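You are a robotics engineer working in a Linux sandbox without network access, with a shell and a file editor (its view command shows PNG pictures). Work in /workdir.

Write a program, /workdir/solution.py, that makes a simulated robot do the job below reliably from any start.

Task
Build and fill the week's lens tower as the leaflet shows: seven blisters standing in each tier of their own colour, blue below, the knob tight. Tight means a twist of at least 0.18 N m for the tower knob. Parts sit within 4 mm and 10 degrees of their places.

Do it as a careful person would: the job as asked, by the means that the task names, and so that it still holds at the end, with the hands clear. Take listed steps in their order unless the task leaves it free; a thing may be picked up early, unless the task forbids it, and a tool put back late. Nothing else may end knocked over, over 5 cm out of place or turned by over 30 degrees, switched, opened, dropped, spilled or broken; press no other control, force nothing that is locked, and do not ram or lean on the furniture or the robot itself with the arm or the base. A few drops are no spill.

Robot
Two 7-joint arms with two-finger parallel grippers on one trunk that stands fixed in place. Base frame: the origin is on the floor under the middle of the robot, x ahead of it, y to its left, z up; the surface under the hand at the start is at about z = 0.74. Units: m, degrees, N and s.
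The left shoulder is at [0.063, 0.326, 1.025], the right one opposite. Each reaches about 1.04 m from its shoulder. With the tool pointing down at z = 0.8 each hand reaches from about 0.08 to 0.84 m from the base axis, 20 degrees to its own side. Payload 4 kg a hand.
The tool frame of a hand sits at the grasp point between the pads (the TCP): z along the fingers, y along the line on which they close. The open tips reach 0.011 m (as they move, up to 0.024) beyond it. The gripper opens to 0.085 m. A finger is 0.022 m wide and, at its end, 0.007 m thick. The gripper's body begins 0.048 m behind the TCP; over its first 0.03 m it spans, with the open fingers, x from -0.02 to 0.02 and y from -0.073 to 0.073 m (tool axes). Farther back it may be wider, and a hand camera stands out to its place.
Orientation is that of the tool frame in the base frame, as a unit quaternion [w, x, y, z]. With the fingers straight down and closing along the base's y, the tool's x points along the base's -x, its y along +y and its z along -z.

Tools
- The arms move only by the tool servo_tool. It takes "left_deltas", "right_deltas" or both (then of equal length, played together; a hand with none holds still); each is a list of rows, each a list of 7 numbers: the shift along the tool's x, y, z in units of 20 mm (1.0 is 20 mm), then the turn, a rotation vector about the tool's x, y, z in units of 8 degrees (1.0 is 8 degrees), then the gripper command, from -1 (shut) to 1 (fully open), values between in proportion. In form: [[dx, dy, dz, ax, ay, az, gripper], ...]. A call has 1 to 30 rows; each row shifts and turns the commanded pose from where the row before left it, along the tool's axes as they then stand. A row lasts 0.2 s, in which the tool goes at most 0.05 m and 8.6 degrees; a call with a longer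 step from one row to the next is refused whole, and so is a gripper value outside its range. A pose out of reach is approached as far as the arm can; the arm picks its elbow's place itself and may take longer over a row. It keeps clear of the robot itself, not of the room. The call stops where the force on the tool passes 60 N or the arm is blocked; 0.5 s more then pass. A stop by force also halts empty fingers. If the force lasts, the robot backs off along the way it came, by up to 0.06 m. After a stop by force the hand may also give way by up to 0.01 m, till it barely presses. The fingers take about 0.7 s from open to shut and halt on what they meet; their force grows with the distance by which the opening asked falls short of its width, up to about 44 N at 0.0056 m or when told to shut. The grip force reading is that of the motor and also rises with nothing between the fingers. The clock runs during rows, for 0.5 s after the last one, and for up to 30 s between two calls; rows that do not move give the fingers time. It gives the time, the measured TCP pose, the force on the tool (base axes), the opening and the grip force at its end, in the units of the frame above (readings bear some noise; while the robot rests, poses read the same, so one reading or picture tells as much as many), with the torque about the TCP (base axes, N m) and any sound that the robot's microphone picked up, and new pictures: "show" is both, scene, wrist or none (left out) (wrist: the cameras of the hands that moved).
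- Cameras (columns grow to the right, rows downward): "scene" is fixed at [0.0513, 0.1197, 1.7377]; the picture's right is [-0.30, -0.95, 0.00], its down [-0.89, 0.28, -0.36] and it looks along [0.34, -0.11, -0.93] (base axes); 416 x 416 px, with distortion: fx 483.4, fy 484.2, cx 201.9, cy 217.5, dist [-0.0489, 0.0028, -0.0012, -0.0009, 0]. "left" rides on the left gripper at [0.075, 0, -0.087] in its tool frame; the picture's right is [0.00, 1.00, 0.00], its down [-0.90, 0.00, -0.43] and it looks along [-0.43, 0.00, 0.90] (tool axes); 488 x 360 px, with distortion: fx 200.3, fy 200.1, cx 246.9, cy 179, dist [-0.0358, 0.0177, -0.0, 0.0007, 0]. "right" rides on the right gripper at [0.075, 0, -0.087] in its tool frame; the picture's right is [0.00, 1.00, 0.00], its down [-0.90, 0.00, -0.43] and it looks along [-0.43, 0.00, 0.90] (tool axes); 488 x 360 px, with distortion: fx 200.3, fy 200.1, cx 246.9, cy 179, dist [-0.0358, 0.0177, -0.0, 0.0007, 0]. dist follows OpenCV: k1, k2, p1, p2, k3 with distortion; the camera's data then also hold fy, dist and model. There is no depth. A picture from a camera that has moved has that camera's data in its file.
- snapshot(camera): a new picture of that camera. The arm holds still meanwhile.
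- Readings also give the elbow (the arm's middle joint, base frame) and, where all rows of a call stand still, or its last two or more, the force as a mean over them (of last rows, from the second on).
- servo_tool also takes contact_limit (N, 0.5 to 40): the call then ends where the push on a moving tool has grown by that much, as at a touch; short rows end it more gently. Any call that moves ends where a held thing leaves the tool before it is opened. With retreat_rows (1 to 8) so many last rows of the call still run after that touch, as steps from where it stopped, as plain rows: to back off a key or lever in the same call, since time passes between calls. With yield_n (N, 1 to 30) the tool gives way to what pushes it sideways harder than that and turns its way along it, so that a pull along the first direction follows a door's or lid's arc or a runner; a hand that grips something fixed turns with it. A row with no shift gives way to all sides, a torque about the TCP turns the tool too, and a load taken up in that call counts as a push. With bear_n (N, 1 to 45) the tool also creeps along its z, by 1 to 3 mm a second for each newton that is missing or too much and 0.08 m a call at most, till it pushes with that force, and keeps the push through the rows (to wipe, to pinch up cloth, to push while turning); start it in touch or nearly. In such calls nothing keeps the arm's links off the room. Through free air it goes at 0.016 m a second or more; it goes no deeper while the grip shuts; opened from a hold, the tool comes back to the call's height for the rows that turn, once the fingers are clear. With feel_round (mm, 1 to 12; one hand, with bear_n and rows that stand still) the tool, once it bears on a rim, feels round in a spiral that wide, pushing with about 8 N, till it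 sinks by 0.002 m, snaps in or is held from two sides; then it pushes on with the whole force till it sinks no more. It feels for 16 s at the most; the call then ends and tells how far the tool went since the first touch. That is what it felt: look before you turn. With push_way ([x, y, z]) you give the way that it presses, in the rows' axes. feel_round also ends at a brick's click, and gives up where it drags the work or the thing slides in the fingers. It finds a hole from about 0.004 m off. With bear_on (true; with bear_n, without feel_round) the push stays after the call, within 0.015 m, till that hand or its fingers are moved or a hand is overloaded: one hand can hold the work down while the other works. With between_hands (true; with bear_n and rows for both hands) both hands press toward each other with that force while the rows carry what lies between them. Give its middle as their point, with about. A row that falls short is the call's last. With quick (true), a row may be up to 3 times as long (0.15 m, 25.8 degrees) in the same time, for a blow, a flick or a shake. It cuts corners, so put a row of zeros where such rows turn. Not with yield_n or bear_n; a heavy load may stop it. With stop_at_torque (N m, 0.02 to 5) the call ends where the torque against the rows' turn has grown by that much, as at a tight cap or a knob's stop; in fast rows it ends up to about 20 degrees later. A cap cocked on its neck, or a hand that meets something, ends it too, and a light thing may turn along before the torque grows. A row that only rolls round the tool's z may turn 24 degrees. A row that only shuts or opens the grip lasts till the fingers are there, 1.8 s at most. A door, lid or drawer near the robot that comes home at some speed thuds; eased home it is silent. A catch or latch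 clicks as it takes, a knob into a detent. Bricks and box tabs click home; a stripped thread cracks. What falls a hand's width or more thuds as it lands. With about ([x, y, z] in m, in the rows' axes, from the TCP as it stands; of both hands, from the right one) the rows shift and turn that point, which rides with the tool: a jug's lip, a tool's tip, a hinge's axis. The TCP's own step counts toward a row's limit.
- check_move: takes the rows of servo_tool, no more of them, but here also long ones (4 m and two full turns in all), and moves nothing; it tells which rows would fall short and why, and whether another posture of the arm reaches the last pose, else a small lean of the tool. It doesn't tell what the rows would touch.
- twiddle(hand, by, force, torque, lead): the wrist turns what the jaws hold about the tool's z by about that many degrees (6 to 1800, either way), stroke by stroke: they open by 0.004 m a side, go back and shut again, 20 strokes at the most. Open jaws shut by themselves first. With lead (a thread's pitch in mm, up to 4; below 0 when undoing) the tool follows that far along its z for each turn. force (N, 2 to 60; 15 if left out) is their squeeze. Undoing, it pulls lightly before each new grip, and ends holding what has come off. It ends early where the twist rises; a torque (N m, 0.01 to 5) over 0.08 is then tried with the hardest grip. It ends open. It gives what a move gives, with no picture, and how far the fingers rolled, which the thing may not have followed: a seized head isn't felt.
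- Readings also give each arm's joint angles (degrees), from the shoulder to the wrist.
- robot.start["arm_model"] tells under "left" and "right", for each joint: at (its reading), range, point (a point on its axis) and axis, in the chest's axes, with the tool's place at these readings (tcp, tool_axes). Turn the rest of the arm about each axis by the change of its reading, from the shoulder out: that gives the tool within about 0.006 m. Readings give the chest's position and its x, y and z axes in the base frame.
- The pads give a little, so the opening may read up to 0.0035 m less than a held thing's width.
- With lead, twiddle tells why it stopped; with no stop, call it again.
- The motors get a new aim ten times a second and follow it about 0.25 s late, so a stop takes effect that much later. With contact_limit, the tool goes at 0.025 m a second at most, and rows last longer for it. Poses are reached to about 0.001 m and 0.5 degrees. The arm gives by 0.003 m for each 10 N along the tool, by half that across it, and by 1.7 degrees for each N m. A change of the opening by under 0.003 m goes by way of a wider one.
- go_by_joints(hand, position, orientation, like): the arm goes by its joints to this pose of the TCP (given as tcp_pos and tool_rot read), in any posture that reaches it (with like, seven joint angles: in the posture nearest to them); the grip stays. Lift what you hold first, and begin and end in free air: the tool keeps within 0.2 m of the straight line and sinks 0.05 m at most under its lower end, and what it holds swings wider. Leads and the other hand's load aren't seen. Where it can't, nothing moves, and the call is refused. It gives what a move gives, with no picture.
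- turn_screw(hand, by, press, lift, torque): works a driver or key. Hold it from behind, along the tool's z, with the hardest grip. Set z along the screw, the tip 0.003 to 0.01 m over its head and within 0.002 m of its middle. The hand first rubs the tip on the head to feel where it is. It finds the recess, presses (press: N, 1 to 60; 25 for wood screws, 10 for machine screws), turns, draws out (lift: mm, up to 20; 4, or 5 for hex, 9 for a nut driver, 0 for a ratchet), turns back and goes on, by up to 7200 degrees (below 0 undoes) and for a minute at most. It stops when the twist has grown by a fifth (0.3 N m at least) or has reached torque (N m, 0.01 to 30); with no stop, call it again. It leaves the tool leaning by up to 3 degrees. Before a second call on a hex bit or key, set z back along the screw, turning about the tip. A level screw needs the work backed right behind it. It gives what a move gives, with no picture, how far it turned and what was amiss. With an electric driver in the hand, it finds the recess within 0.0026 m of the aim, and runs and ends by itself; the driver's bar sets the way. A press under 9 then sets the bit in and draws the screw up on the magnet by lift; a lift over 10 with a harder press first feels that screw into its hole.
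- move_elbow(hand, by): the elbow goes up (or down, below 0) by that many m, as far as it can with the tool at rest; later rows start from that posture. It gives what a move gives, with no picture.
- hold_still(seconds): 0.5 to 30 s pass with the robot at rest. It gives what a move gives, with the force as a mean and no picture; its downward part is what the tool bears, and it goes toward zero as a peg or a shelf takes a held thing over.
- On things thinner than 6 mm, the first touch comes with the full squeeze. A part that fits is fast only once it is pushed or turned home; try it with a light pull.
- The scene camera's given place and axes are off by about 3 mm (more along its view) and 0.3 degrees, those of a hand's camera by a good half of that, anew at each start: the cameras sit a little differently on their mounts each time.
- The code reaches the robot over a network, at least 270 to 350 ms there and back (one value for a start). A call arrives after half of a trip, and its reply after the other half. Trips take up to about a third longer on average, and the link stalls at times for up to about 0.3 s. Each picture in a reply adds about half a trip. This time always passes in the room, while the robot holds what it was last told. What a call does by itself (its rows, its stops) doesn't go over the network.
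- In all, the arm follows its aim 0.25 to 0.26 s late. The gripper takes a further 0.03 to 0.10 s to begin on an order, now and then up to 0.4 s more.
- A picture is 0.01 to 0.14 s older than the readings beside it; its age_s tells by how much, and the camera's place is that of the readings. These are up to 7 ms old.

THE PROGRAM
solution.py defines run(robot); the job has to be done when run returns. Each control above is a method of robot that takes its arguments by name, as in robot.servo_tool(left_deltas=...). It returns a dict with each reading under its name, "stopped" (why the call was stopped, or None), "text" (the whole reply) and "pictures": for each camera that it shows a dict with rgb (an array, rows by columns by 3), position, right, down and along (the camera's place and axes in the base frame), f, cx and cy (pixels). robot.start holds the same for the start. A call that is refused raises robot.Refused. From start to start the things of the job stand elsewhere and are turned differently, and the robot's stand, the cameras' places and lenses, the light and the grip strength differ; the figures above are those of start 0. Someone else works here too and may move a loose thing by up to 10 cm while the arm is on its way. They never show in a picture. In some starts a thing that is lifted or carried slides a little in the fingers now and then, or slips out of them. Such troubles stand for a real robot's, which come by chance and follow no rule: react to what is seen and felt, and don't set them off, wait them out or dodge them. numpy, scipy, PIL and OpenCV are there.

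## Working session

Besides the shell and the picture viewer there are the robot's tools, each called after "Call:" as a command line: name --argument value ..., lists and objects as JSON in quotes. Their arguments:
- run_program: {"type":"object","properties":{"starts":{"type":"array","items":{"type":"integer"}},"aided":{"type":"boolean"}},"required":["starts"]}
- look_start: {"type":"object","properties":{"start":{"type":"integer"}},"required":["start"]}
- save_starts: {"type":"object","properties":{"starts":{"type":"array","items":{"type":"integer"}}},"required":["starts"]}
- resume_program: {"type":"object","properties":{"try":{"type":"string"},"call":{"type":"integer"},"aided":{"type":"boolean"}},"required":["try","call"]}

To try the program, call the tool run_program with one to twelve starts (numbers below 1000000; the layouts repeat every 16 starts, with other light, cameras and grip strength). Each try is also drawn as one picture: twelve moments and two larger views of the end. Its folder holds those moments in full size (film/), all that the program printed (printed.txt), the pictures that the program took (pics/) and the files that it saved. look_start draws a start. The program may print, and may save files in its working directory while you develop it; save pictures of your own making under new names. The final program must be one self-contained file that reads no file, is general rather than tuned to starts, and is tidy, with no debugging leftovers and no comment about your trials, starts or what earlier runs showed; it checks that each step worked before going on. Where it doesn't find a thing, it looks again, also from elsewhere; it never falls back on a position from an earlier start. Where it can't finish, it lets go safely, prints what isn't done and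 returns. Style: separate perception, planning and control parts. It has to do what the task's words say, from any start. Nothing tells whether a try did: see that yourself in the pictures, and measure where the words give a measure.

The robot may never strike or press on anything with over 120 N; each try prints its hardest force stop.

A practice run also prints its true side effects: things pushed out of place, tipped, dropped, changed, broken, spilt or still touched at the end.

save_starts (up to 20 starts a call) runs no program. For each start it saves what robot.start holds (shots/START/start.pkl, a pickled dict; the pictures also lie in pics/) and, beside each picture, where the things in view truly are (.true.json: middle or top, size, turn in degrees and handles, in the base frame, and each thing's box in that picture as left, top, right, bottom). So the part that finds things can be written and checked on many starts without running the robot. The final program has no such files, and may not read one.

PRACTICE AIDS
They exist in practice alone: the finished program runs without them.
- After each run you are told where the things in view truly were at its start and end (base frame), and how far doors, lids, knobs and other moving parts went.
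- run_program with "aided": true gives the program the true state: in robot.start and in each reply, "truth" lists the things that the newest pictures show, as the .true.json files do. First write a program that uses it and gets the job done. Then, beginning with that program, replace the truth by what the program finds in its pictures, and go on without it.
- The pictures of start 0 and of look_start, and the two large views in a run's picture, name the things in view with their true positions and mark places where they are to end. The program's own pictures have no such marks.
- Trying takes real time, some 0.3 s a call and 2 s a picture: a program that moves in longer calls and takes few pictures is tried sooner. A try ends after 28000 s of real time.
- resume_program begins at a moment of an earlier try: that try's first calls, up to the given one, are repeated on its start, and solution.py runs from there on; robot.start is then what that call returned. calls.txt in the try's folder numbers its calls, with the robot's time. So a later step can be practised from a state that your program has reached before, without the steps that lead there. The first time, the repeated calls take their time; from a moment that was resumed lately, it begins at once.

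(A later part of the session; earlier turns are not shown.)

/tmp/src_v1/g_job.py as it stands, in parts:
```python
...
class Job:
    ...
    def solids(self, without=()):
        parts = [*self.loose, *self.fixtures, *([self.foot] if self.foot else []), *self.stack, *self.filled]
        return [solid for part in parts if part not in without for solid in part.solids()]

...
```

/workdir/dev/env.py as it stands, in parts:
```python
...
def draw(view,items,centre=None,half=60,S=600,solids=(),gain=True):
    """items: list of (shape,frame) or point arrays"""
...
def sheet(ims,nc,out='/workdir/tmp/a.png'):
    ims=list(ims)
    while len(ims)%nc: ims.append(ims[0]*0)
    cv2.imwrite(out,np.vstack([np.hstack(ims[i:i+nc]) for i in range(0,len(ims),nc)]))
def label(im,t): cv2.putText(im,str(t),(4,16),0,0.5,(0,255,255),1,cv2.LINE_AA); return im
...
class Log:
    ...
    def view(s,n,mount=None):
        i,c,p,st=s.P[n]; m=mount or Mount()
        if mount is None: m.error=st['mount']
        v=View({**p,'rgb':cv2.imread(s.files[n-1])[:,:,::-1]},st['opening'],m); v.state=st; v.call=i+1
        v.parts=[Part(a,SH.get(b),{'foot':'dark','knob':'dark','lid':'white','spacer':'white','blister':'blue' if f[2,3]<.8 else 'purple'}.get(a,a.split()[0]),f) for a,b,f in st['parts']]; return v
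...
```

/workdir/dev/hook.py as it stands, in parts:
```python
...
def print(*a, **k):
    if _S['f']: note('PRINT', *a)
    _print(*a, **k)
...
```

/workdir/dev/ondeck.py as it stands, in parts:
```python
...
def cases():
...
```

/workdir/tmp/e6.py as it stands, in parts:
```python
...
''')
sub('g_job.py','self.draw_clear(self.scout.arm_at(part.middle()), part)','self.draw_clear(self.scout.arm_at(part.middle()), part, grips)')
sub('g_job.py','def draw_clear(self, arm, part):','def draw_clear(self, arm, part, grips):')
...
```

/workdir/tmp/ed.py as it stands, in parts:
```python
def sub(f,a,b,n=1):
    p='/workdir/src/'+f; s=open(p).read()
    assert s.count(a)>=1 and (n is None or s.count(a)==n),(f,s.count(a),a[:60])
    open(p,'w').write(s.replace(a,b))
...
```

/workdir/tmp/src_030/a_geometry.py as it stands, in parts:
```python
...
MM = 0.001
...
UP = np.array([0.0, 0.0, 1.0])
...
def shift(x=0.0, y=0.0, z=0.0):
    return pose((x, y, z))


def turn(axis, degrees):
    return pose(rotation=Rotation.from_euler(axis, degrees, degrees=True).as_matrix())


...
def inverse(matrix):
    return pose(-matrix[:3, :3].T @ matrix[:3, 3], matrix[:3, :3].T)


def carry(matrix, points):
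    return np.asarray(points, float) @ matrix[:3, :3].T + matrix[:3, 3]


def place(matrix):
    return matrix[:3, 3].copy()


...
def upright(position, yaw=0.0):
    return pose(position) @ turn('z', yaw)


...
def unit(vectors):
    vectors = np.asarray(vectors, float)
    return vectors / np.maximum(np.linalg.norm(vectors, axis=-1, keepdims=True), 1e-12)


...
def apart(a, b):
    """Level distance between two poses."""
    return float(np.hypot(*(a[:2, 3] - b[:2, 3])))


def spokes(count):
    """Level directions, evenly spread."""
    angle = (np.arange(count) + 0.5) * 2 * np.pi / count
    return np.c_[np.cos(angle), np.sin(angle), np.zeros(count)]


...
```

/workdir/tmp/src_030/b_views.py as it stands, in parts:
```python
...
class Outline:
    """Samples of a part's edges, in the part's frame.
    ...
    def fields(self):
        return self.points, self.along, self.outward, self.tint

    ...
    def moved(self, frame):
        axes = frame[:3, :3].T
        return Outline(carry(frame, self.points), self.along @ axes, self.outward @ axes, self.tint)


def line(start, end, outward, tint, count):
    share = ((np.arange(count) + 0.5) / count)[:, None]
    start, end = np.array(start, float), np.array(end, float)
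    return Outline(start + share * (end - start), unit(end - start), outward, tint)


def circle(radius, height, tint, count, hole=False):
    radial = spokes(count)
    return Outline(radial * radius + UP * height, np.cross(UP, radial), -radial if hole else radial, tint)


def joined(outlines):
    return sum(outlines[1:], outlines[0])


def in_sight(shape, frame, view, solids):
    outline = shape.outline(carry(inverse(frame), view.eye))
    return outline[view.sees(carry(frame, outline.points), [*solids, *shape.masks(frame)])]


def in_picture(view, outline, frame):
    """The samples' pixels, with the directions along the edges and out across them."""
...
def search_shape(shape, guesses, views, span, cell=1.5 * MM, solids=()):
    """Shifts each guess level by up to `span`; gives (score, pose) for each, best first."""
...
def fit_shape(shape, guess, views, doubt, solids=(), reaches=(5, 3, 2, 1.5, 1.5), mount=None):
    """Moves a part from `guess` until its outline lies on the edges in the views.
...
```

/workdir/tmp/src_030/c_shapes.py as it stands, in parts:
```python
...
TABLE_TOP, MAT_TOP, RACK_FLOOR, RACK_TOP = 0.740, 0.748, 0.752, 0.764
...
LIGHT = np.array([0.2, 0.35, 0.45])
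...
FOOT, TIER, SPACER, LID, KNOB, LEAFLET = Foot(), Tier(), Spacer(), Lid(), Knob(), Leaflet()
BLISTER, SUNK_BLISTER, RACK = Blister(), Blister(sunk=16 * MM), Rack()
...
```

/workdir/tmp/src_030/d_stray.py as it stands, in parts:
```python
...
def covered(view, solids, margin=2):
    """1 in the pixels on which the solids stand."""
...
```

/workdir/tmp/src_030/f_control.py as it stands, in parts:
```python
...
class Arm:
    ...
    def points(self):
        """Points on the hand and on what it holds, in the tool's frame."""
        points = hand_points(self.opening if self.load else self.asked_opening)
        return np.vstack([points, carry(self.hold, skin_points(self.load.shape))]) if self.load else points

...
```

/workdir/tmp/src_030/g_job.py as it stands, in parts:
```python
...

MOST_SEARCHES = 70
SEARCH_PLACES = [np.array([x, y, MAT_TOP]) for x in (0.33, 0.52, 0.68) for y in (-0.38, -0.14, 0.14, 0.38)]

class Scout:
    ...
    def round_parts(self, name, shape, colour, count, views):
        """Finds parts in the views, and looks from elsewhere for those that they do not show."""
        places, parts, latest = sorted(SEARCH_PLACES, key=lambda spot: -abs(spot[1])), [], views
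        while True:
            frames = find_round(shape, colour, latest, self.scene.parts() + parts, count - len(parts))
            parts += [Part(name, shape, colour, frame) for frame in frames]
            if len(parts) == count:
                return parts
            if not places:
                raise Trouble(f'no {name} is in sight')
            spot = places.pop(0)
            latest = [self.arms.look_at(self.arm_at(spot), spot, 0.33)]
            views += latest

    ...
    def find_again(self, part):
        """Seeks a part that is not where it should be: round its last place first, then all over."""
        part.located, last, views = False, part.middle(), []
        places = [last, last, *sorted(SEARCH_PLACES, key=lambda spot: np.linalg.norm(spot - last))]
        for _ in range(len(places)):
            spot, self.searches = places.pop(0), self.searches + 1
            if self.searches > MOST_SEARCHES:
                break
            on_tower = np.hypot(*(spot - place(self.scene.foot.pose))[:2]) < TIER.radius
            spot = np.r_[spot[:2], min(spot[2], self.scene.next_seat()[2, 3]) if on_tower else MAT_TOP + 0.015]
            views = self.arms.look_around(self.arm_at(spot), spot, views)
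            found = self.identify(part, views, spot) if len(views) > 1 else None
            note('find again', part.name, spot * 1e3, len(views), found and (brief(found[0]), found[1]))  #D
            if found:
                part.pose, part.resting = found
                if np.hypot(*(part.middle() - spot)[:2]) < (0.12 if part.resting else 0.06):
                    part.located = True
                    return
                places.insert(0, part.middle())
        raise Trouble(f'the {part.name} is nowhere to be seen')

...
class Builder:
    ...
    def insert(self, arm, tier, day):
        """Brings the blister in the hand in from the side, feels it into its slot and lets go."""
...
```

View /workdir/tmp/a.png

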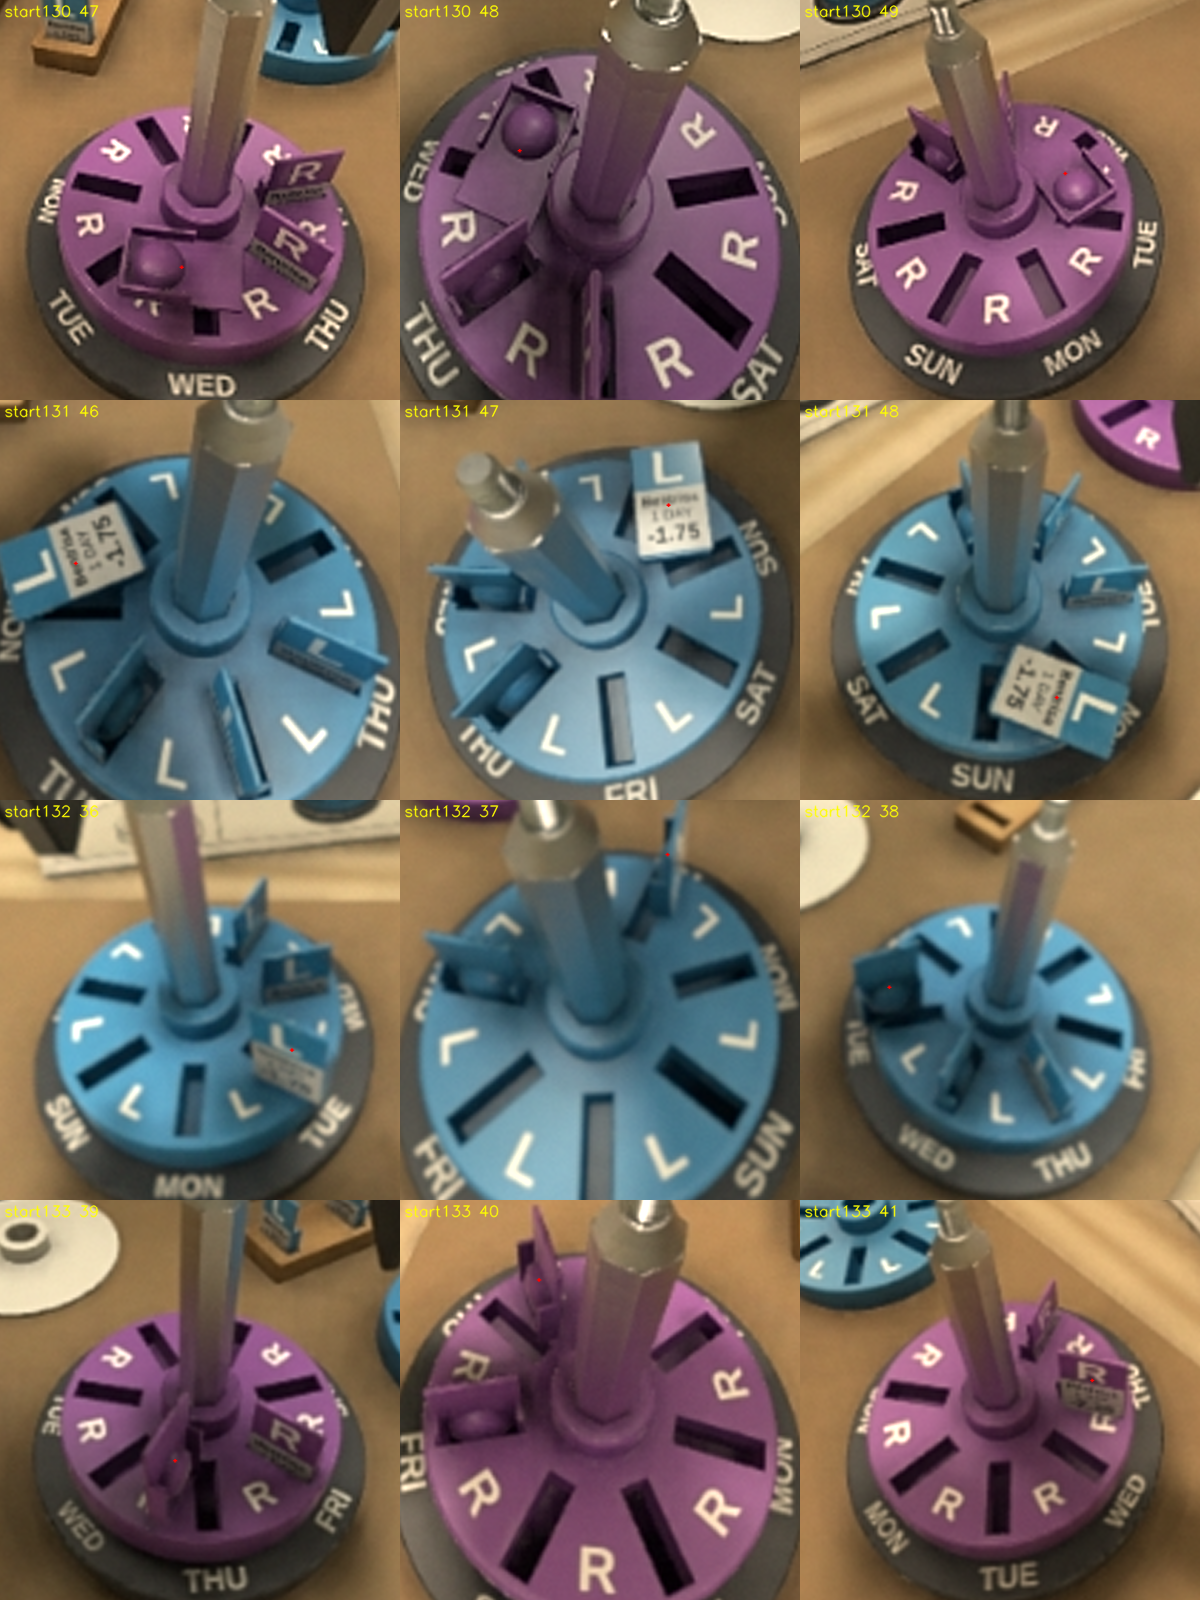

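```bash
cd /workdir && cat tmp/ed.py; cat src/a_geometry.py | sed -n 40,185p; grep -n "def " src/d_search.py; cat dev/hook.py
```

```text
def sub(f,a,b,n=1):
    p='/workdir/src/'+f; s=open(p).read()
    assert s.count(a)>=1 and (n is None or s.count(a)==n),(f,s.count(a),a[:60])
    open(p,'w').write(s.replace(a,b))
def cut(f,a,z,b):
    p='/workdir/src/'+f; s=open(p).read()
    assert s.count(a)==1,(f,s.count(a),a[:60]); i=s.index(a); j=s.index(z,i+1) if z else len(s)
    open(p,'w').write(s[:i]+b+s[j:])
def nudge(step):
    """The pose of a shift (first three numbers) and a rotation vector in radians."""
    return pose(step[:3], cv2.Rodrigues(np.array(step[3:6], float))[0])


def nudges(steps):
    """The poses of many such steps."""
    matrices = np.tile(np.eye(4), (len(steps), 1, 1))
    matrices[:, :3, :3], matrices[:, :3, 3] = Rotation.from_rotvec(steps[:, 3:]).as_matrix(), steps[:, :3]
    return matrices


def step_of(matrix):
    """The reverse of nudge."""
    return np.r_[matrix[:3, 3], Rotation.from_matrix(matrix[:3, :3]).as_rotvec()]


def inverse(matrix):
    return pose(-matrix[:3, :3].T @ matrix[:3, 3], matrix[:3, :3].T)


def carry(matrix, points):
    return np.asarray(points, float) @ matrix[:3, :3].T + matrix[:3, 3]


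def place(matrix):
    return matrix[:3, 3].copy()


def heading(matrix):
    """The turn about the vertical, read from the y axis."""
    return np.degrees(np.arctan2(-matrix[0, 1], matrix[1, 1]))


def tilt(matrix):
    return np.degrees(np.arccos(np.clip(matrix[2, 2], -1, 1)))


def upright(position, yaw=0.0):
    return pose(position) @ turn('z', yaw)


def wrap(degrees, period=360.0):
    return (degrees + period / 2) % period - period / 2


def unit(vectors):
    vectors = np.asarray(vectors, float)
    return vectors / np.maximum(np.linalg.norm(vectors, axis=-1, keepdims=True), 1e-12)


def soft(values, low, high):
    """A ramp from 0 at `low` to 1 at `high`."""
    return np.clip((values - low) / (high - low), 0, 1)


def apart(a, b):
    """Level distance between two poses."""
    return float(np.hypot(*(a[:2, 3] - b[:2, 3])))


def spokes(count):
    """Level directions, evenly spread."""
    angle = (np.arange(count) + 0.5) * 2 * np.pi / count
    return np.c_[np.cos(angle), np.sin(angle), np.zeros(count)]


class Box:
    def __init__(self, frame, low, high):
        self.back, self.low, self.high = inverse(frame), np.array(low, float), np.array(high, float)

    def corners(self):
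        return carry(inverse(self.back), list(product(*zip(self.low, self.high))))

    def skin(self, spacing):
        """Points that tile the surface, with their normals times their areas."""
        size, points, normals = self.high - self.low, [], []
        counts = np.maximum(np.round(size / spacing), 1).astype(int)
        ticks = [low + (np.arange(n) + 0.5) / n * side for low, side, n in zip(self.low, size, counts)]
        for axis, (sense, end) in product(range(3), ((-1, self.low), (1, self.high))):
            face = list(product(*ticks[:axis], [end[axis]], *ticks[axis + 1:]))
            points += face
            normals += [sense * np.eye(3)[axis] * size.prod() / size[axis] / len(face)] * len(face)
        return carry(inverse(self.back), points), np.array(normals) @ self.back[:3, :3]

    def distance(self, points):
        local = carry(self.back, points)
        beyond = np.maximum(self.low - local, local - self.high)
        return np.linalg.norm(np.maximum(beyond, 0), axis=-1) + np.minimum(beyond.max(-1), 0)

    def hides(self, eye, points):
        start = carry(self.back, eye)
        way = carry(self.back, points) - start
        way = np.where(np.abs(way) < 1e-12, 1e-12, way)
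        a, b = (self.low - start) / way, (self.high - start) / way
        enter, leave = np.minimum(a, b).max(-1), np.maximum(a, b).min(-1)
        return (enter < leave) & (leave > 0) & (enter < 1)


class Cylinder:
    def __init__(self, frame, radius, low, high):
        self.back, self.radius, self.low, self.high = inverse(frame), radius, low, high

    def corners(self):
        return carry(inverse(self.back), np.vstack([spokes(24) * self.radius + UP * z for z in (self.low, self.high)]))

    def skin(self, spacing):
        """Points that tile the surface, with their normals times their areas."""
        rings, levels = (max(1, round(size / spacing)) for size in (self.radius, self.high - self.low))
        points, normals = [], []
        for radius in (np.arange(rings) + 0.5) / rings * self.radius:
            around = spokes(int(np.ceil(2 * np.pi * radius / spacing)))
            for sense, z in ((-1, self.low), (1, self.high)):
                points.append(around * radius + UP * z)
                normals.append(0 * around + sense * UP * 2 * np.pi * radius * self.radius / rings / len(around))
        around, rise = spokes(int(np.ceil(2 * np.pi * self.radius / spacing))), (self.high - self.low) / levels
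        for z in self.low + (np.arange(levels) + 0.5) * rise:
            points.append(around * self.radius + UP * z)
            normals.append(around * 2 * np.pi * self.radius * rise / len(around))
        return carry(inverse(self.back), np.vstack(points)), np.vstack(normals) @ self.back[:3, :3]

    def distance(self, points):
        local = carry(self.back, points)
        beyond = np.stack([np.hypot(local[..., 0], local[..., 1]) - self.radius,
                           np.maximum(self.low - local[..., 2], local[..., 2] - self.high)], -1)
        return np.linalg.norm(np.maximum(beyond, 0), axis=-1) + np.minimum(beyond.max(-1), 0)

    def hides(self, eye, points):
        start = carry(self.back, eye)
        way = carry(self.back, points) - start
        way = np.where(np.abs(way) < 1e-12, 1e-12, way)
        square = (way[..., :2] ** 2).sum(-1)
        middle = -(way[..., :2] @ start[:2]) / square
        reach = middle ** 2 - (start[:2] @ start[:2] - self.radius ** 2) / square
        half = np.sqrt(np.maximum(reach, 0))
        a, b = (self.low - start[2]) / way[..., 2], (self.high - start[2]) / way[..., 2]
        enter = np.maximum(middle - half, np.minimum(a, b))
        leave = np.minimum(middle + half, np.maximum(a, b))
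        return (reach > 0) & (enter < leave) & (leave > 0) & (enter < 1)


def finger_reach(opening):
    """How far the finger tips stand beyond the TCP: they swing on links 57 mm long."""
    swing = (opening / 2 - 5 * MM) / (57 * MM)
    return 24.5 * MM - 57 * MM * (1 - np.sqrt(1 - swing ** 2))

13:    def __init__(self, view, height):
21:    def ring(self, colour, inner, outer):
32:def disc_likeness(plan, colour, radius):
40:def spacer_likeness(plan):
49:def blister_likeness(plan, colour):
55:def likely_places(views, height, likeness, spacing, most, solids, room):
68:def foot_heading(views, frame):
82:def nearest_views(views, position, most):
89:def resting_guesses(shape, position):
102:def fit_resting(shape, guess, views, solids=()):
114:def fit_level(shape, guess, views, solids=(), reaches=(4, 2, 1.5)):
120:def fit_mount(shape, guess, views, solids=()):
132:def recognise_at(shape, position, views, solids=(), span=9 * MM):
146:def find_round(shape, colour, views, others=(), count=1):
158:def find_leaflet(views, foot):
165:def find_blisters(colour, views, others):
190:def refit_blister(frame, view):
198:def label_contrast(view, frame, colour):
208:def fit_on_post(shape, frame, view, solids):

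# ---------------- development hooks ----------------
import pickle as _pk, traceback as _tb, time as _tm
np.set_printoptions(precision=1, suppress=True, linewidth=200)
_T0 = _tm.time(); _CAP = [1400, 3600]
_S = {'t': 0.0, 'n': 0, 'pic': 0, 'log': [], 'f': None, 'job': None}
def brief(f): return '(%.1f %.1f %.1f y%.1f t%.1f)' % (*(place(f) * 1e3), heading(f), tilt(f))
def note(*a):
    t = '[%d %.0f p%d w%.0f] ' % (_S['n'], _S['t'], _S['pic'], (_tm.time() - _T0) / 60) + ' '.join(str(x) for x in a)
    if _S['f']: _S['f'].write(t + '\n'); _S['f'].flush()
    elif _S.get('echo'): print(t)
class _Proxy:
    def __init__(s, r): s._r = r; s.start = r.start; s.Refused = r.Refused
    def __getattr__(s, name):
        def call(**k):
            _S['n'] += 1
            if _S['n'] > _CAP[0] or _tm.time() - _T0 > _CAP[1]: raise RuntimeError('dev cap')
            k = _S.get('tamper', lambda n, k: k)(name, k)
            try: rep = getattr(s._r, name)(**k)
            except s.Refused as e:
                note('REFUSED', name, str(e)[:300]); _S['log'].append({'name': name, 'args': k, 'refused': str(e)}); raise
            _S['t'] = rep.get('time', _S['t'])
            e = {'name': name, 'args': k, 'reply': {a: b for a, b in rep.items() if a != 'pictures'}, 'pics': {}}
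            for c, p in (rep.get('pictures') or {}).items():
                _S['pic'] += 1
                e['pics'][c] = {**{a: b for a, b in p.items() if a != 'rgb'}, 'no': _S['pic']}
            j = _S['job']
            if e['pics'] and j is not None and k.get('camera') in ('left', 'right'):
                a = j.arms.both[k['camera'] == 'right']
                e['state'] = dict(tool=a.tool, opening=a.opening, mount=a.mount.error.copy(), hold=a.hold if a.load else None, load=a.load.name if a.load else None,
                                  parts=[(p.name, type(p.shape).__name__, p.pose) for p in j.scene.parts()])
            if name == 'check_move' and 'every row' not in rep['text']: note('check', rep['text'][:260].replace('\n', ' '))
            if name in ('twiddle',) or (rep.get('stopped') and ('contact_limit' not in k or 'left the' in rep['stopped'])): note(name, 'stopped', rep.get('stopped'), rep.get('left_tcp_pos'), rep.get('right_tcp_pos'))
            for key in rep:
                if 'sound' in key and rep[key]: note('SOUND', rep[key])
            if e['pics'] and 'truth' in rep and e.get('state') and e['state']['load']:
                F = a.tool @ a.hold; sh = a.load.shape; mid = carry(F, (0, 0, sh.height / 2))
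                T = [t for t in rep['truth'] if a.load.name.split()[-1] in t['name'] and 'centre' in t]
                if T:
                    t = min(T, key=lambda t: np.linalg.norm(np.array(t['centre']) - mid))
                    note('   TRUE hold', a.load.name, F[:3, :3].T @ (np.array(t['centre']) - mid) * 1e3, 'z %.0f' % (F[2, 3] * 1e3), {k: v for k, v in t.items() if k not in ('name', 'centre', 'box', 'handles', 'size', 'foot_top_z')})
            if e['pics'] and 'truth' in rep: _S.setdefault('truths', []).append(rep['truth'])
            _S['log'].append(e)
            return rep
        return call
_init = Builder.__init__
def _init2(self, robot): _init(self, robot); _S['job'] = self
Builder.__init__ = _init2
_identify = Scout.identify
def _identify2(self, part, views, spot):
    found = _identify(self, part, views, spot)
    known = [p.middle() for p in self.scene.parts(without=part) if p.shape is part.shape]
    words = {'lid': 'lid', 'spacer': 'ring'}.get(part.name, part.name).split(); seen = []
    for T in _S.get('truths', [])[-len(views):]:
        for t in T:
            if all(w in t['name'] for w in words) and 'centre' in t and all(np.linalg.norm(np.array(t['centre']) - k) > 0.008 for k in known + seen):
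                c = np.array(t['centre']); seen.append(c)
                note('   TRUE lies', c * 1e3, 'yaw', t.get('yaw'), 'tilt', t.get('tilt'), 'err', found and (carry(found[0], UP * part.shape.height / 2) - c) * 1e3)
    return found
Scout.identify = _identify2
_run = run
_print = print
def print(*a, **k):
    if _S['f']: note('PRINT', *a)
    _print(*a, **k)
def run(robot):
    _S['f'] = open('notes.txt', 'w'); t0 = _tm.process_time()
    try: _run(_Proxy(robot))
    except Exception:
        note(_tb.format_exc()); _print(_tb.format_exc()[-200:])
    note('end cpu %.0f' % (_tm.process_time() - t0))
    _pk.dump(_S['log'], open('log.pkl', 'wb'))
```

```bash
cd /workdir && python - <<'EOF'
import sys; sys.path.insert(0,'tmp')
from ed import *
sub('g_job.py','''MOST_SEARCHES = 70
SEARCH_PLACES = [np.array([x, y, MAT_TOP]) for x in (0.33, 0.52, 0.68) for y in (-0.38, -0.14, 0.14, 0.38)]''',
'''MOST_SEARCHES = 80
SEARCH_PLACES = [np.array([x, y, MAT_TOP]) for x in (0.33, 0.52, 0.68) for y in (-0.6, -0.36, -0.12, 0.12, 0.36, 0.6)]''')
sub('g_job.py','key=lambda spot: -abs(spot[1])), [], views','key=lambda spot: abs(abs(spot[1]) - 0.3)), [], views')
sub('g_job.py','''        places = [last, last, *sorted(SEARCH_PLACES, key=lambda spot: np.linalg.norm(spot - last))]
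''','''        aside = spokes(4)[self.searches // len(SEARCH_PLACES) % 4] * 0.04 * (self.searches > len(SEARCH_PLACES))
        places = [last, last, *sorted(SEARCH_PLACES + aside, key=lambda spot: np.linalg.norm(spot - last))]
''')
sub('g_job.py','SEARCH_PLACES = [np.array([x, y, MAT_TOP]) for x in (0.33, 0.52, 0.68) for y in (-0.6, -0.36, -0.12, 0.12, 0.36, 0.6)]',
 'SEARCH_PLACES = np.array(list(product((0.33, 0.52, 0.68), (-0.6, -0.36, -0.12, 0.12, 0.36, 0.6), [MAT_TOP])))')
EOF
cat > tmp/dk.py <<'EOF'
import sys; sys.path.insert(0,'/workdir/dev')
from ondeck import *
def strange_edges(view, tier, others):
    level = np.log(cv2.GaussianBlur(view.rgb, (0, 0), 0.5) + 0.06)
    x, y = (cv2.Sobel(level, cv2.CV_32F, *order) / 8 for order in ((1, 0), (0, 1)))
    xx, yy, xy = ((a * b).mean(2) for a, b in ((x, x), (y, y), (x, y)))
    field = np.dstack([xx - yy, 2 * xy]) / (xx + yy + G0 ** 2)[..., None]
    known = covered(view, [s for o in others if o.shape is BLISTER for s in o.solids()] + TIER.solids(tier.pose)[1:] + [s for o in others if o.shape is FOOT for s in o.solids()[1:]], 1)
    rims = [circle(TIER.radius, 0, LIGHT, 300), circle(TIER.radius, TIER.deck, LIGHT, 300)]
    o = in_sight(TIER, tier.pose, view, []); 
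    px, along, _ = in_picture(view, o, tier.pose)
    m = np.zeros_like(known)
    for p, a in zip(px, along):
        cv2.line(m, tuple(np.round(p - 3 * a).astype(int)), tuple(np.round(p + 3 * a).astype(int)), 1, 3)
    return field * ((1 - np.maximum(known, m)) * view.open_sight)[..., None]
G0=0.04
if __name__=='__main__':
    C=cases(); ims=[]
    for c in C[0:8:2]:
        L=Log(c['run'])
        for n in c['pics']:
            v=L.view(n); tier=[p for p in v.parts if p.shape is TIER and apart(p.pose,[q for q in v.parts if q.shape is FOOT][0].pose)<.01][-1]
            f=strange_edges(v,tier,v.parts)
            h=np.dstack([(np.degrees(np.arctan2(f[...,1],f[...,0]))%360),np.ones(f.shape[:2]),np.hypot(f[...,0],f[...,1])]).astype(np.float32)
            v.rgb=cv2.cvtColor(h,cv2.COLOR_HSV2RGB)
            ims.append(label(draw(v,[[c['true']]],place(tier.pose)+UP*.025,70,400),c['run'][4:]+' %d'%n))
    sheet(ims,3)
EOF
python tmp/dk.py
```

```text
(no output)
```

View /workdir/tmp/a.png

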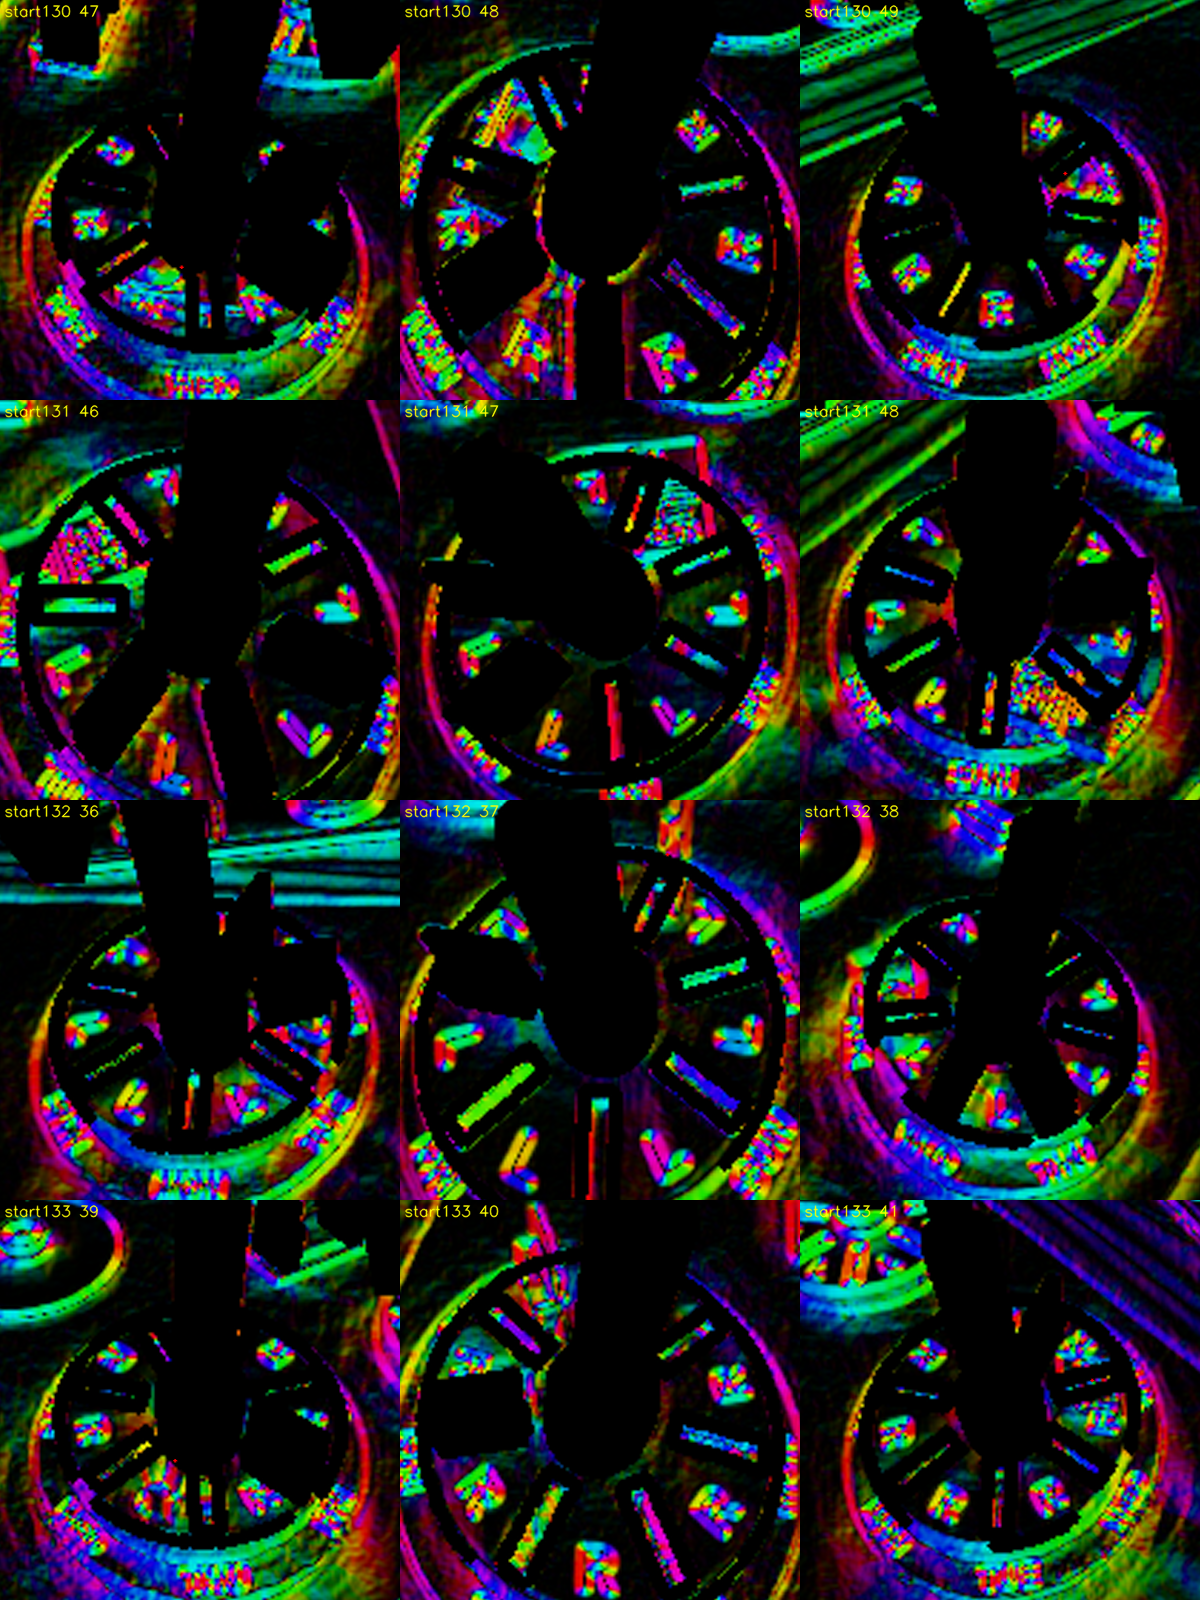

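```bash
cd /workdir && cat > tmp/dk.py <<'EOF'
import sys; sys.path.insert(0,'/workdir/dev')
from ondeck import *
from multiprocessing import Pool
LABEL_TINTS = {'blue': np.array([1.0, 0.0, -0.6]), 'purple': np.array([-0.3, 1.0, -0.3])}
def rectangle(x, y, low, high, tint, sense=1):
    n, m = round(2 * x / (1.5 * MM)), round((high - low) / (1.5 * MM))
    return joined([line((-x, y, low), (x, y, low), -sense * UP, tint, n), line((-x, y, high), (x, y, high), sense * UP, tint, n),
                   *(line((s * x, y, low), (s * x, y, high), (s * sense, 0, 0), tint, m) for s in (-1, 1))])
class BlisterOnTier(Blister):
    def __init__(self, colour, standing):
        super().__init__()
        self.tint, self.standing = LABEL_TINTS[colour], standing
    def outline(self, eye):
        w, d = self.half_width, self.half_depth
        facing = -unit(eye - UP * self.height / 2)[1]
        label = rectangle(w, -d, 0, self.rail_height, self.tint)
        if self.standing:
            rim = super().outline(eye); rim = Outline(*rim.fields()[:3], -LIGHT)
            return label + rim[rim.points[:, 2] > self.rail_height] if facing > 0.2 else rim
        plate = rectangle(w, -d if facing > 0 else self.plate - d, 0, self.height, LIGHT)
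        plate = plate[plate.points[:, 2] > self.rail_height]
        if facing > 0:
            return plate + label
        rails = rectangle(w, d, 0, self.rail_height, LIGHT) + rectangle(w - self.rail, d, self.rail, self.rail_height, LIGHT, -1)
        dome = circle(DR, 0, LIGHT, 36).moved(shift(0, DY, DZ) @ turn('x', 90))
        return plate + rails[rails.points[:, 2] < self.rail_height - 0.1 * MM] + dome
DR,DY,DZ=8*MM,1*MM,14*MM
def on_tier(tier, views, solids):
    deck = place(tier.pose) + UP * TIER.deck
    res=[]
    for tipped, rise in ((0, BLISTER.height / 2), (90, BLISTER.half_depth), (-90, BLISTER.half_depth)):
        shape = BlisterOnTier(tier.colour, tipped == 0)
        lay = turn('x', tipped) @ shift(z=-BLISTER.height / 2)
        guesses = [upright(deck + UP * rise + way * 0.043, yaw) @ lay for way, yaw in product(spokes(10), range(0, 360, 10))]
        best = search_shape(shape, guesses, views, 0.02, 2 * MM, solids)[:8]
        fine = search_shape(shape, [g @ inverse(lay) @ turn('z', a) @ lay for _, g in best for a in (-6, -3, 0, 3, 6)], views, 3 * MM, MM, solids)
        fit = fit_shape(shape, fine[0][1], views, (2 * MM,) * 3 + (4,) * 3, solids, (3, 2, 1.5))
        res.append((fine[0][0], fit, shape, tipped, fine[0][1]))
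    return res
def one(c):
    L=Log(c['run']); V=[L.view(n) for n in c['pics']]; P=V[-1].parts
    tier=[p for p in P if p.shape is TIER and apart(p.pose,[q for q in P if q.shape is FOOT][0].pose)<.01][-1]
    solids=[s for p in P if p.shape in (FOOT,BLISTER) and apart(p.pose,tier.pose)<.06 for s in p.solids()]+TIER.solids(tier.pose)[1:]
    t0=time.time(); R=on_tier(tier,V,solids)
    t='%s %s %.0fs '%(c['run'],c['pics'],time.time()-t0)
    for sc,fit,sh,tp,g in R:
        m=carry(fit.pose,UP*.023); t+=' | %d: %.2f sh %.2f n%d %s'%(tp,sc,fit.share,fit.count,'e%.1f'%(np.linalg.norm(m-c['true'])*1e3) if c['true'] is not None else np.round(m*1e3))
    sc,fit,sh,tp,g=max(R,key=lambda r:r[0])
    return t,[label(draw(v,[(sh,fit.pose)],carry(fit.pose,UP*.023),45,260,solids),'%s %.2f'%(c['run'][4:],sc)) for v in V]+[np.zeros((260,260,3),np.uint8)]*(3-len(V))
if __name__=='__main__':
    cv2.setNumThreads(1); C=cases()[::int(sys.argv[1])]; ims=[]
    with Pool(2) as p:
        for t,i in p.imap(one,C): print(t,flush=True); ims+=i
    sheet(ims,6)
EOF
timeout 560 python tmp/dk.py 2
```

```text
029_start130 [47, 48, 49] 62s  | 0: 0.40 sh 0.32 n198 e46.0 | 90: 0.40 sh 0.71 n527 e0.6 | -90: 0.30 sh 0.24 n284 e45.1
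029_start131 [46, 47, 48] 57s  | 0: 0.37 sh 0.62 n201 e60.2 | 90: 0.36 sh 0.44 n546 e4.4 | -90: 0.79 sh 0.81 n342 e1.7
029_start132 [36, 37, 38] 59s  | 0: 0.44 sh 0.59 n251 e70.9 | 90: 0.32 sh 0.39 n207 e60.5 | -90: 0.27 sh 0.31 n241 e41.2
029_start133 [39, 40, 41] 53s  | 0: 0.36 sh 0.32 n233 e76.7 | 90: 0.21 sh 0.23 n447 e73.3 | -90: 0.29 sh 0.21 n303 e97.6
029_start134 [36, 37, 38] 51s  | 0: 0.38 sh 0.52 n177 e53.0 | 90: 0.59 sh 0.81 n541 e0.9 | -90: 0.26 sh 0.26 n206 e34.8
029_start135 [41, 42, 43] 52s  | 0: 0.44 sh 0.28 n244 e78.3 | 90: 0.24 sh 0.31 n300 e81.5 | -90: 0.27 sh 0.18 n279 e74.2
029_start136 [51, 52, 53] 49s  | 0: 0.42 sh 0.52 n330 e34.2 | 90: 0.47 sh 0.75 n485 e1.0 | -90: 0.25 sh 0.24 n160 e75.4
029_start137 [54, 55, 56] 48s  | 0: 0.39 sh 0.56 n245 e88.7 | 90: 0.35 sh 0.61 n454 e0.7 | -90: 0.25 sh 0.22 n204 e84.4
029_start138 [31, 32, 33] 44s  | 0: 0.51 sh 0.65 n332 [507.  32. 805.] | 90: 0.37 sh 0.50 n466 [488.  77. 790.] | -90: 0.66 sh 0.78 n286 [489.  76. 789.]
029_start139 [42, 43, 44] 44s  | 0: 0.37 sh 0.43 n270 e23.6 | 90: 0.46 sh 0.69 n473 e0.9 | -90: 0.26 sh 0.21 n293 e50.0
029_start140 [74, 75, 76] 45s  | 0: 0.41 sh 0.51 n152 [557.  70. 807.] | 90: 0.50 sh 0.80 n506 [504.  13. 787.] | -90: 0.27 sh 0.28 n187 [547.  76. 784.]
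029_start141 [42, 43, 44] 45s  | 0: 0.41 sh 0.22 n282 e13.8 | 90: 0.27 sh 0.30 n303 e55.5 | -90: 0.31 sh 0.29 n285 e49.0
028_start114 [30, 31, 32] 50s  | 0: 0.44 sh 0.60 n254 e62.9 | 90: 0.26 sh 0.25 n407 e44.3 | -90: 0.27 sh 0.25 n275 e43.6
024_start5 [35, 36, 37] 46s  | 0: 0.39 sh 0.41 n230 [558. -27. 808.] | 90: 0.26 sh 0.30 n326 [550. -23. 787.] | -90: 0.24 sh 0.21 n254 [518. -29. 788.]
```

View /workdir/tmp/a.png

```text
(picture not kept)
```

```bash
cd /workdir && cat > tmp/st.py <<'EOF'
import sys; sys.path.insert(0,'/workdir/dev')
from ondeck import *
C=[c for c in cases() if c['true'] is not None and c['true'][2]>.8]; ims=[]
for c in C:
    L=Log(c['run'])
    for n in c['pics']:
        v=L.view(n); ims.append(label(draw(v,[[c['true']]],c['true'],36,260),c['run'][4:]+' %d'%n))
sheet(ims,6)
EOF
python tmp/st.py; sed -n 160,214p src/d_search.py
```

```text
    guess = search_shape(LEAFLET, guesses, views, 0.12, 5 * MM)[0][1]
    fit = fit_level(LEAFLET, guess, views)
    return fit.pose if fit.share > 0.5 else None


def find_blisters(colour, views, others):
    """The poses of the blisters of that colour that stand in their racks."""
    solids = [solid for other in others for solid in other.solids()]
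    places = likely_places(views, RACK_FLOOR + 0.032, lambda plan: blister_likeness(plan, colour),
                           30 * MM, 12, solids, 0.012)
    found = []
    while places and len(found) < DAYS:
        at = places.pop(0)
        near = nearest_views(views, at, 3)
        if not near or any(np.hypot(*(other[:2, 3] - at)) < 0.025 for other in found):
            continue
        for yaws in ((0, 180), np.arange(15, 360, 15)):
            guesses = [upright((*at, RACK_FLOOR), yaw) for yaw in yaws]
            score, guess = search_shape(SUNK_BLISTER, guesses, near, 12 * MM, solids=solids)[0]
            if score < 0.25:
                break
            fit = fit_level(SUNK_BLISTER, guess, near, solids)
            note('blister?', colour, 'score %.2f share %.2f' % (score, fit.share), brief(fit.pose))  #D
            if score > 0.5 and fit.share > 0.5:
                found.append(fit.pose)
                places = [carry(fit.pose, (0, y, 0))[:2] for y in (-RACK_PITCH, RACK_PITCH)] + places
                break
    return found


def refit_blister(frame, view):
    """The pose of a standing blister close to where it was, whichever way it faces; or None."""
    guess = search_shape(SUNK_BLISTER, [frame, frame @ turn('z', 180)], [view], 7 * MM, MM)[0][1]
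    fit = fit_level(SUNK_BLISTER, guess, [view])
    note('refit blister share %.2f' % fit.share, (place(fit.pose) - place(frame)) * 1e3, brief(fit.pose))  #D
    return fit.pose if fit.share > 0.5 else None


def label_contrast(view, frame, colour):
    """How much paler the label of a blister in its slot is than the band above: 1, or 0 with none."""
    across = np.array([-12, -11, -10, -9, 9, 10, 11, 12])
    label, band = (np.array(list(product(xs, [-BLISTER.half_depth / MM], zs))) * MM
                   for xs, zs in ((np.arange(-11, 12, 2), np.arange(19, 26)), (across, np.arange(31, 43))))
    label, band = (np.log(np.maximum(view.at(view.project(carry(frame, points))[None])[0].mean(0), 0) + 0.04)
                   for points in (label, band))
    return float((band - label) @ {'blue': (-1, 0, 1), 'purple': (0.9, -1.8, 0.9)}[colour])


def fit_on_post(shape, frame, view, solids):
    """Fits a part that should sit on the post at `frame`, leaving its height free."""
    if shape.radius < 0.03:
        return fit_shape(shape, frame, [view], (0.4 * MM, 0.4 * MM, 4 * MM, 1e-3, 1e-3, 1e-3), solids, (6, 4, 2, 1.5))
    yaws, spin = (np.arange(-24, 25, 4), 5) if isinstance(shape, Tier) else ([0], 1e-3)
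    guess = search_shape(shape, [frame @ turn('z', yaw) for yaw in yaws], [view], 8 * MM, solids=solids)[0][1]
    return fit_shape(shape, guess, [view], (2 * MM, 2 * MM, 2 * MM, 1e-3, 1e-3, spin), solids)
```

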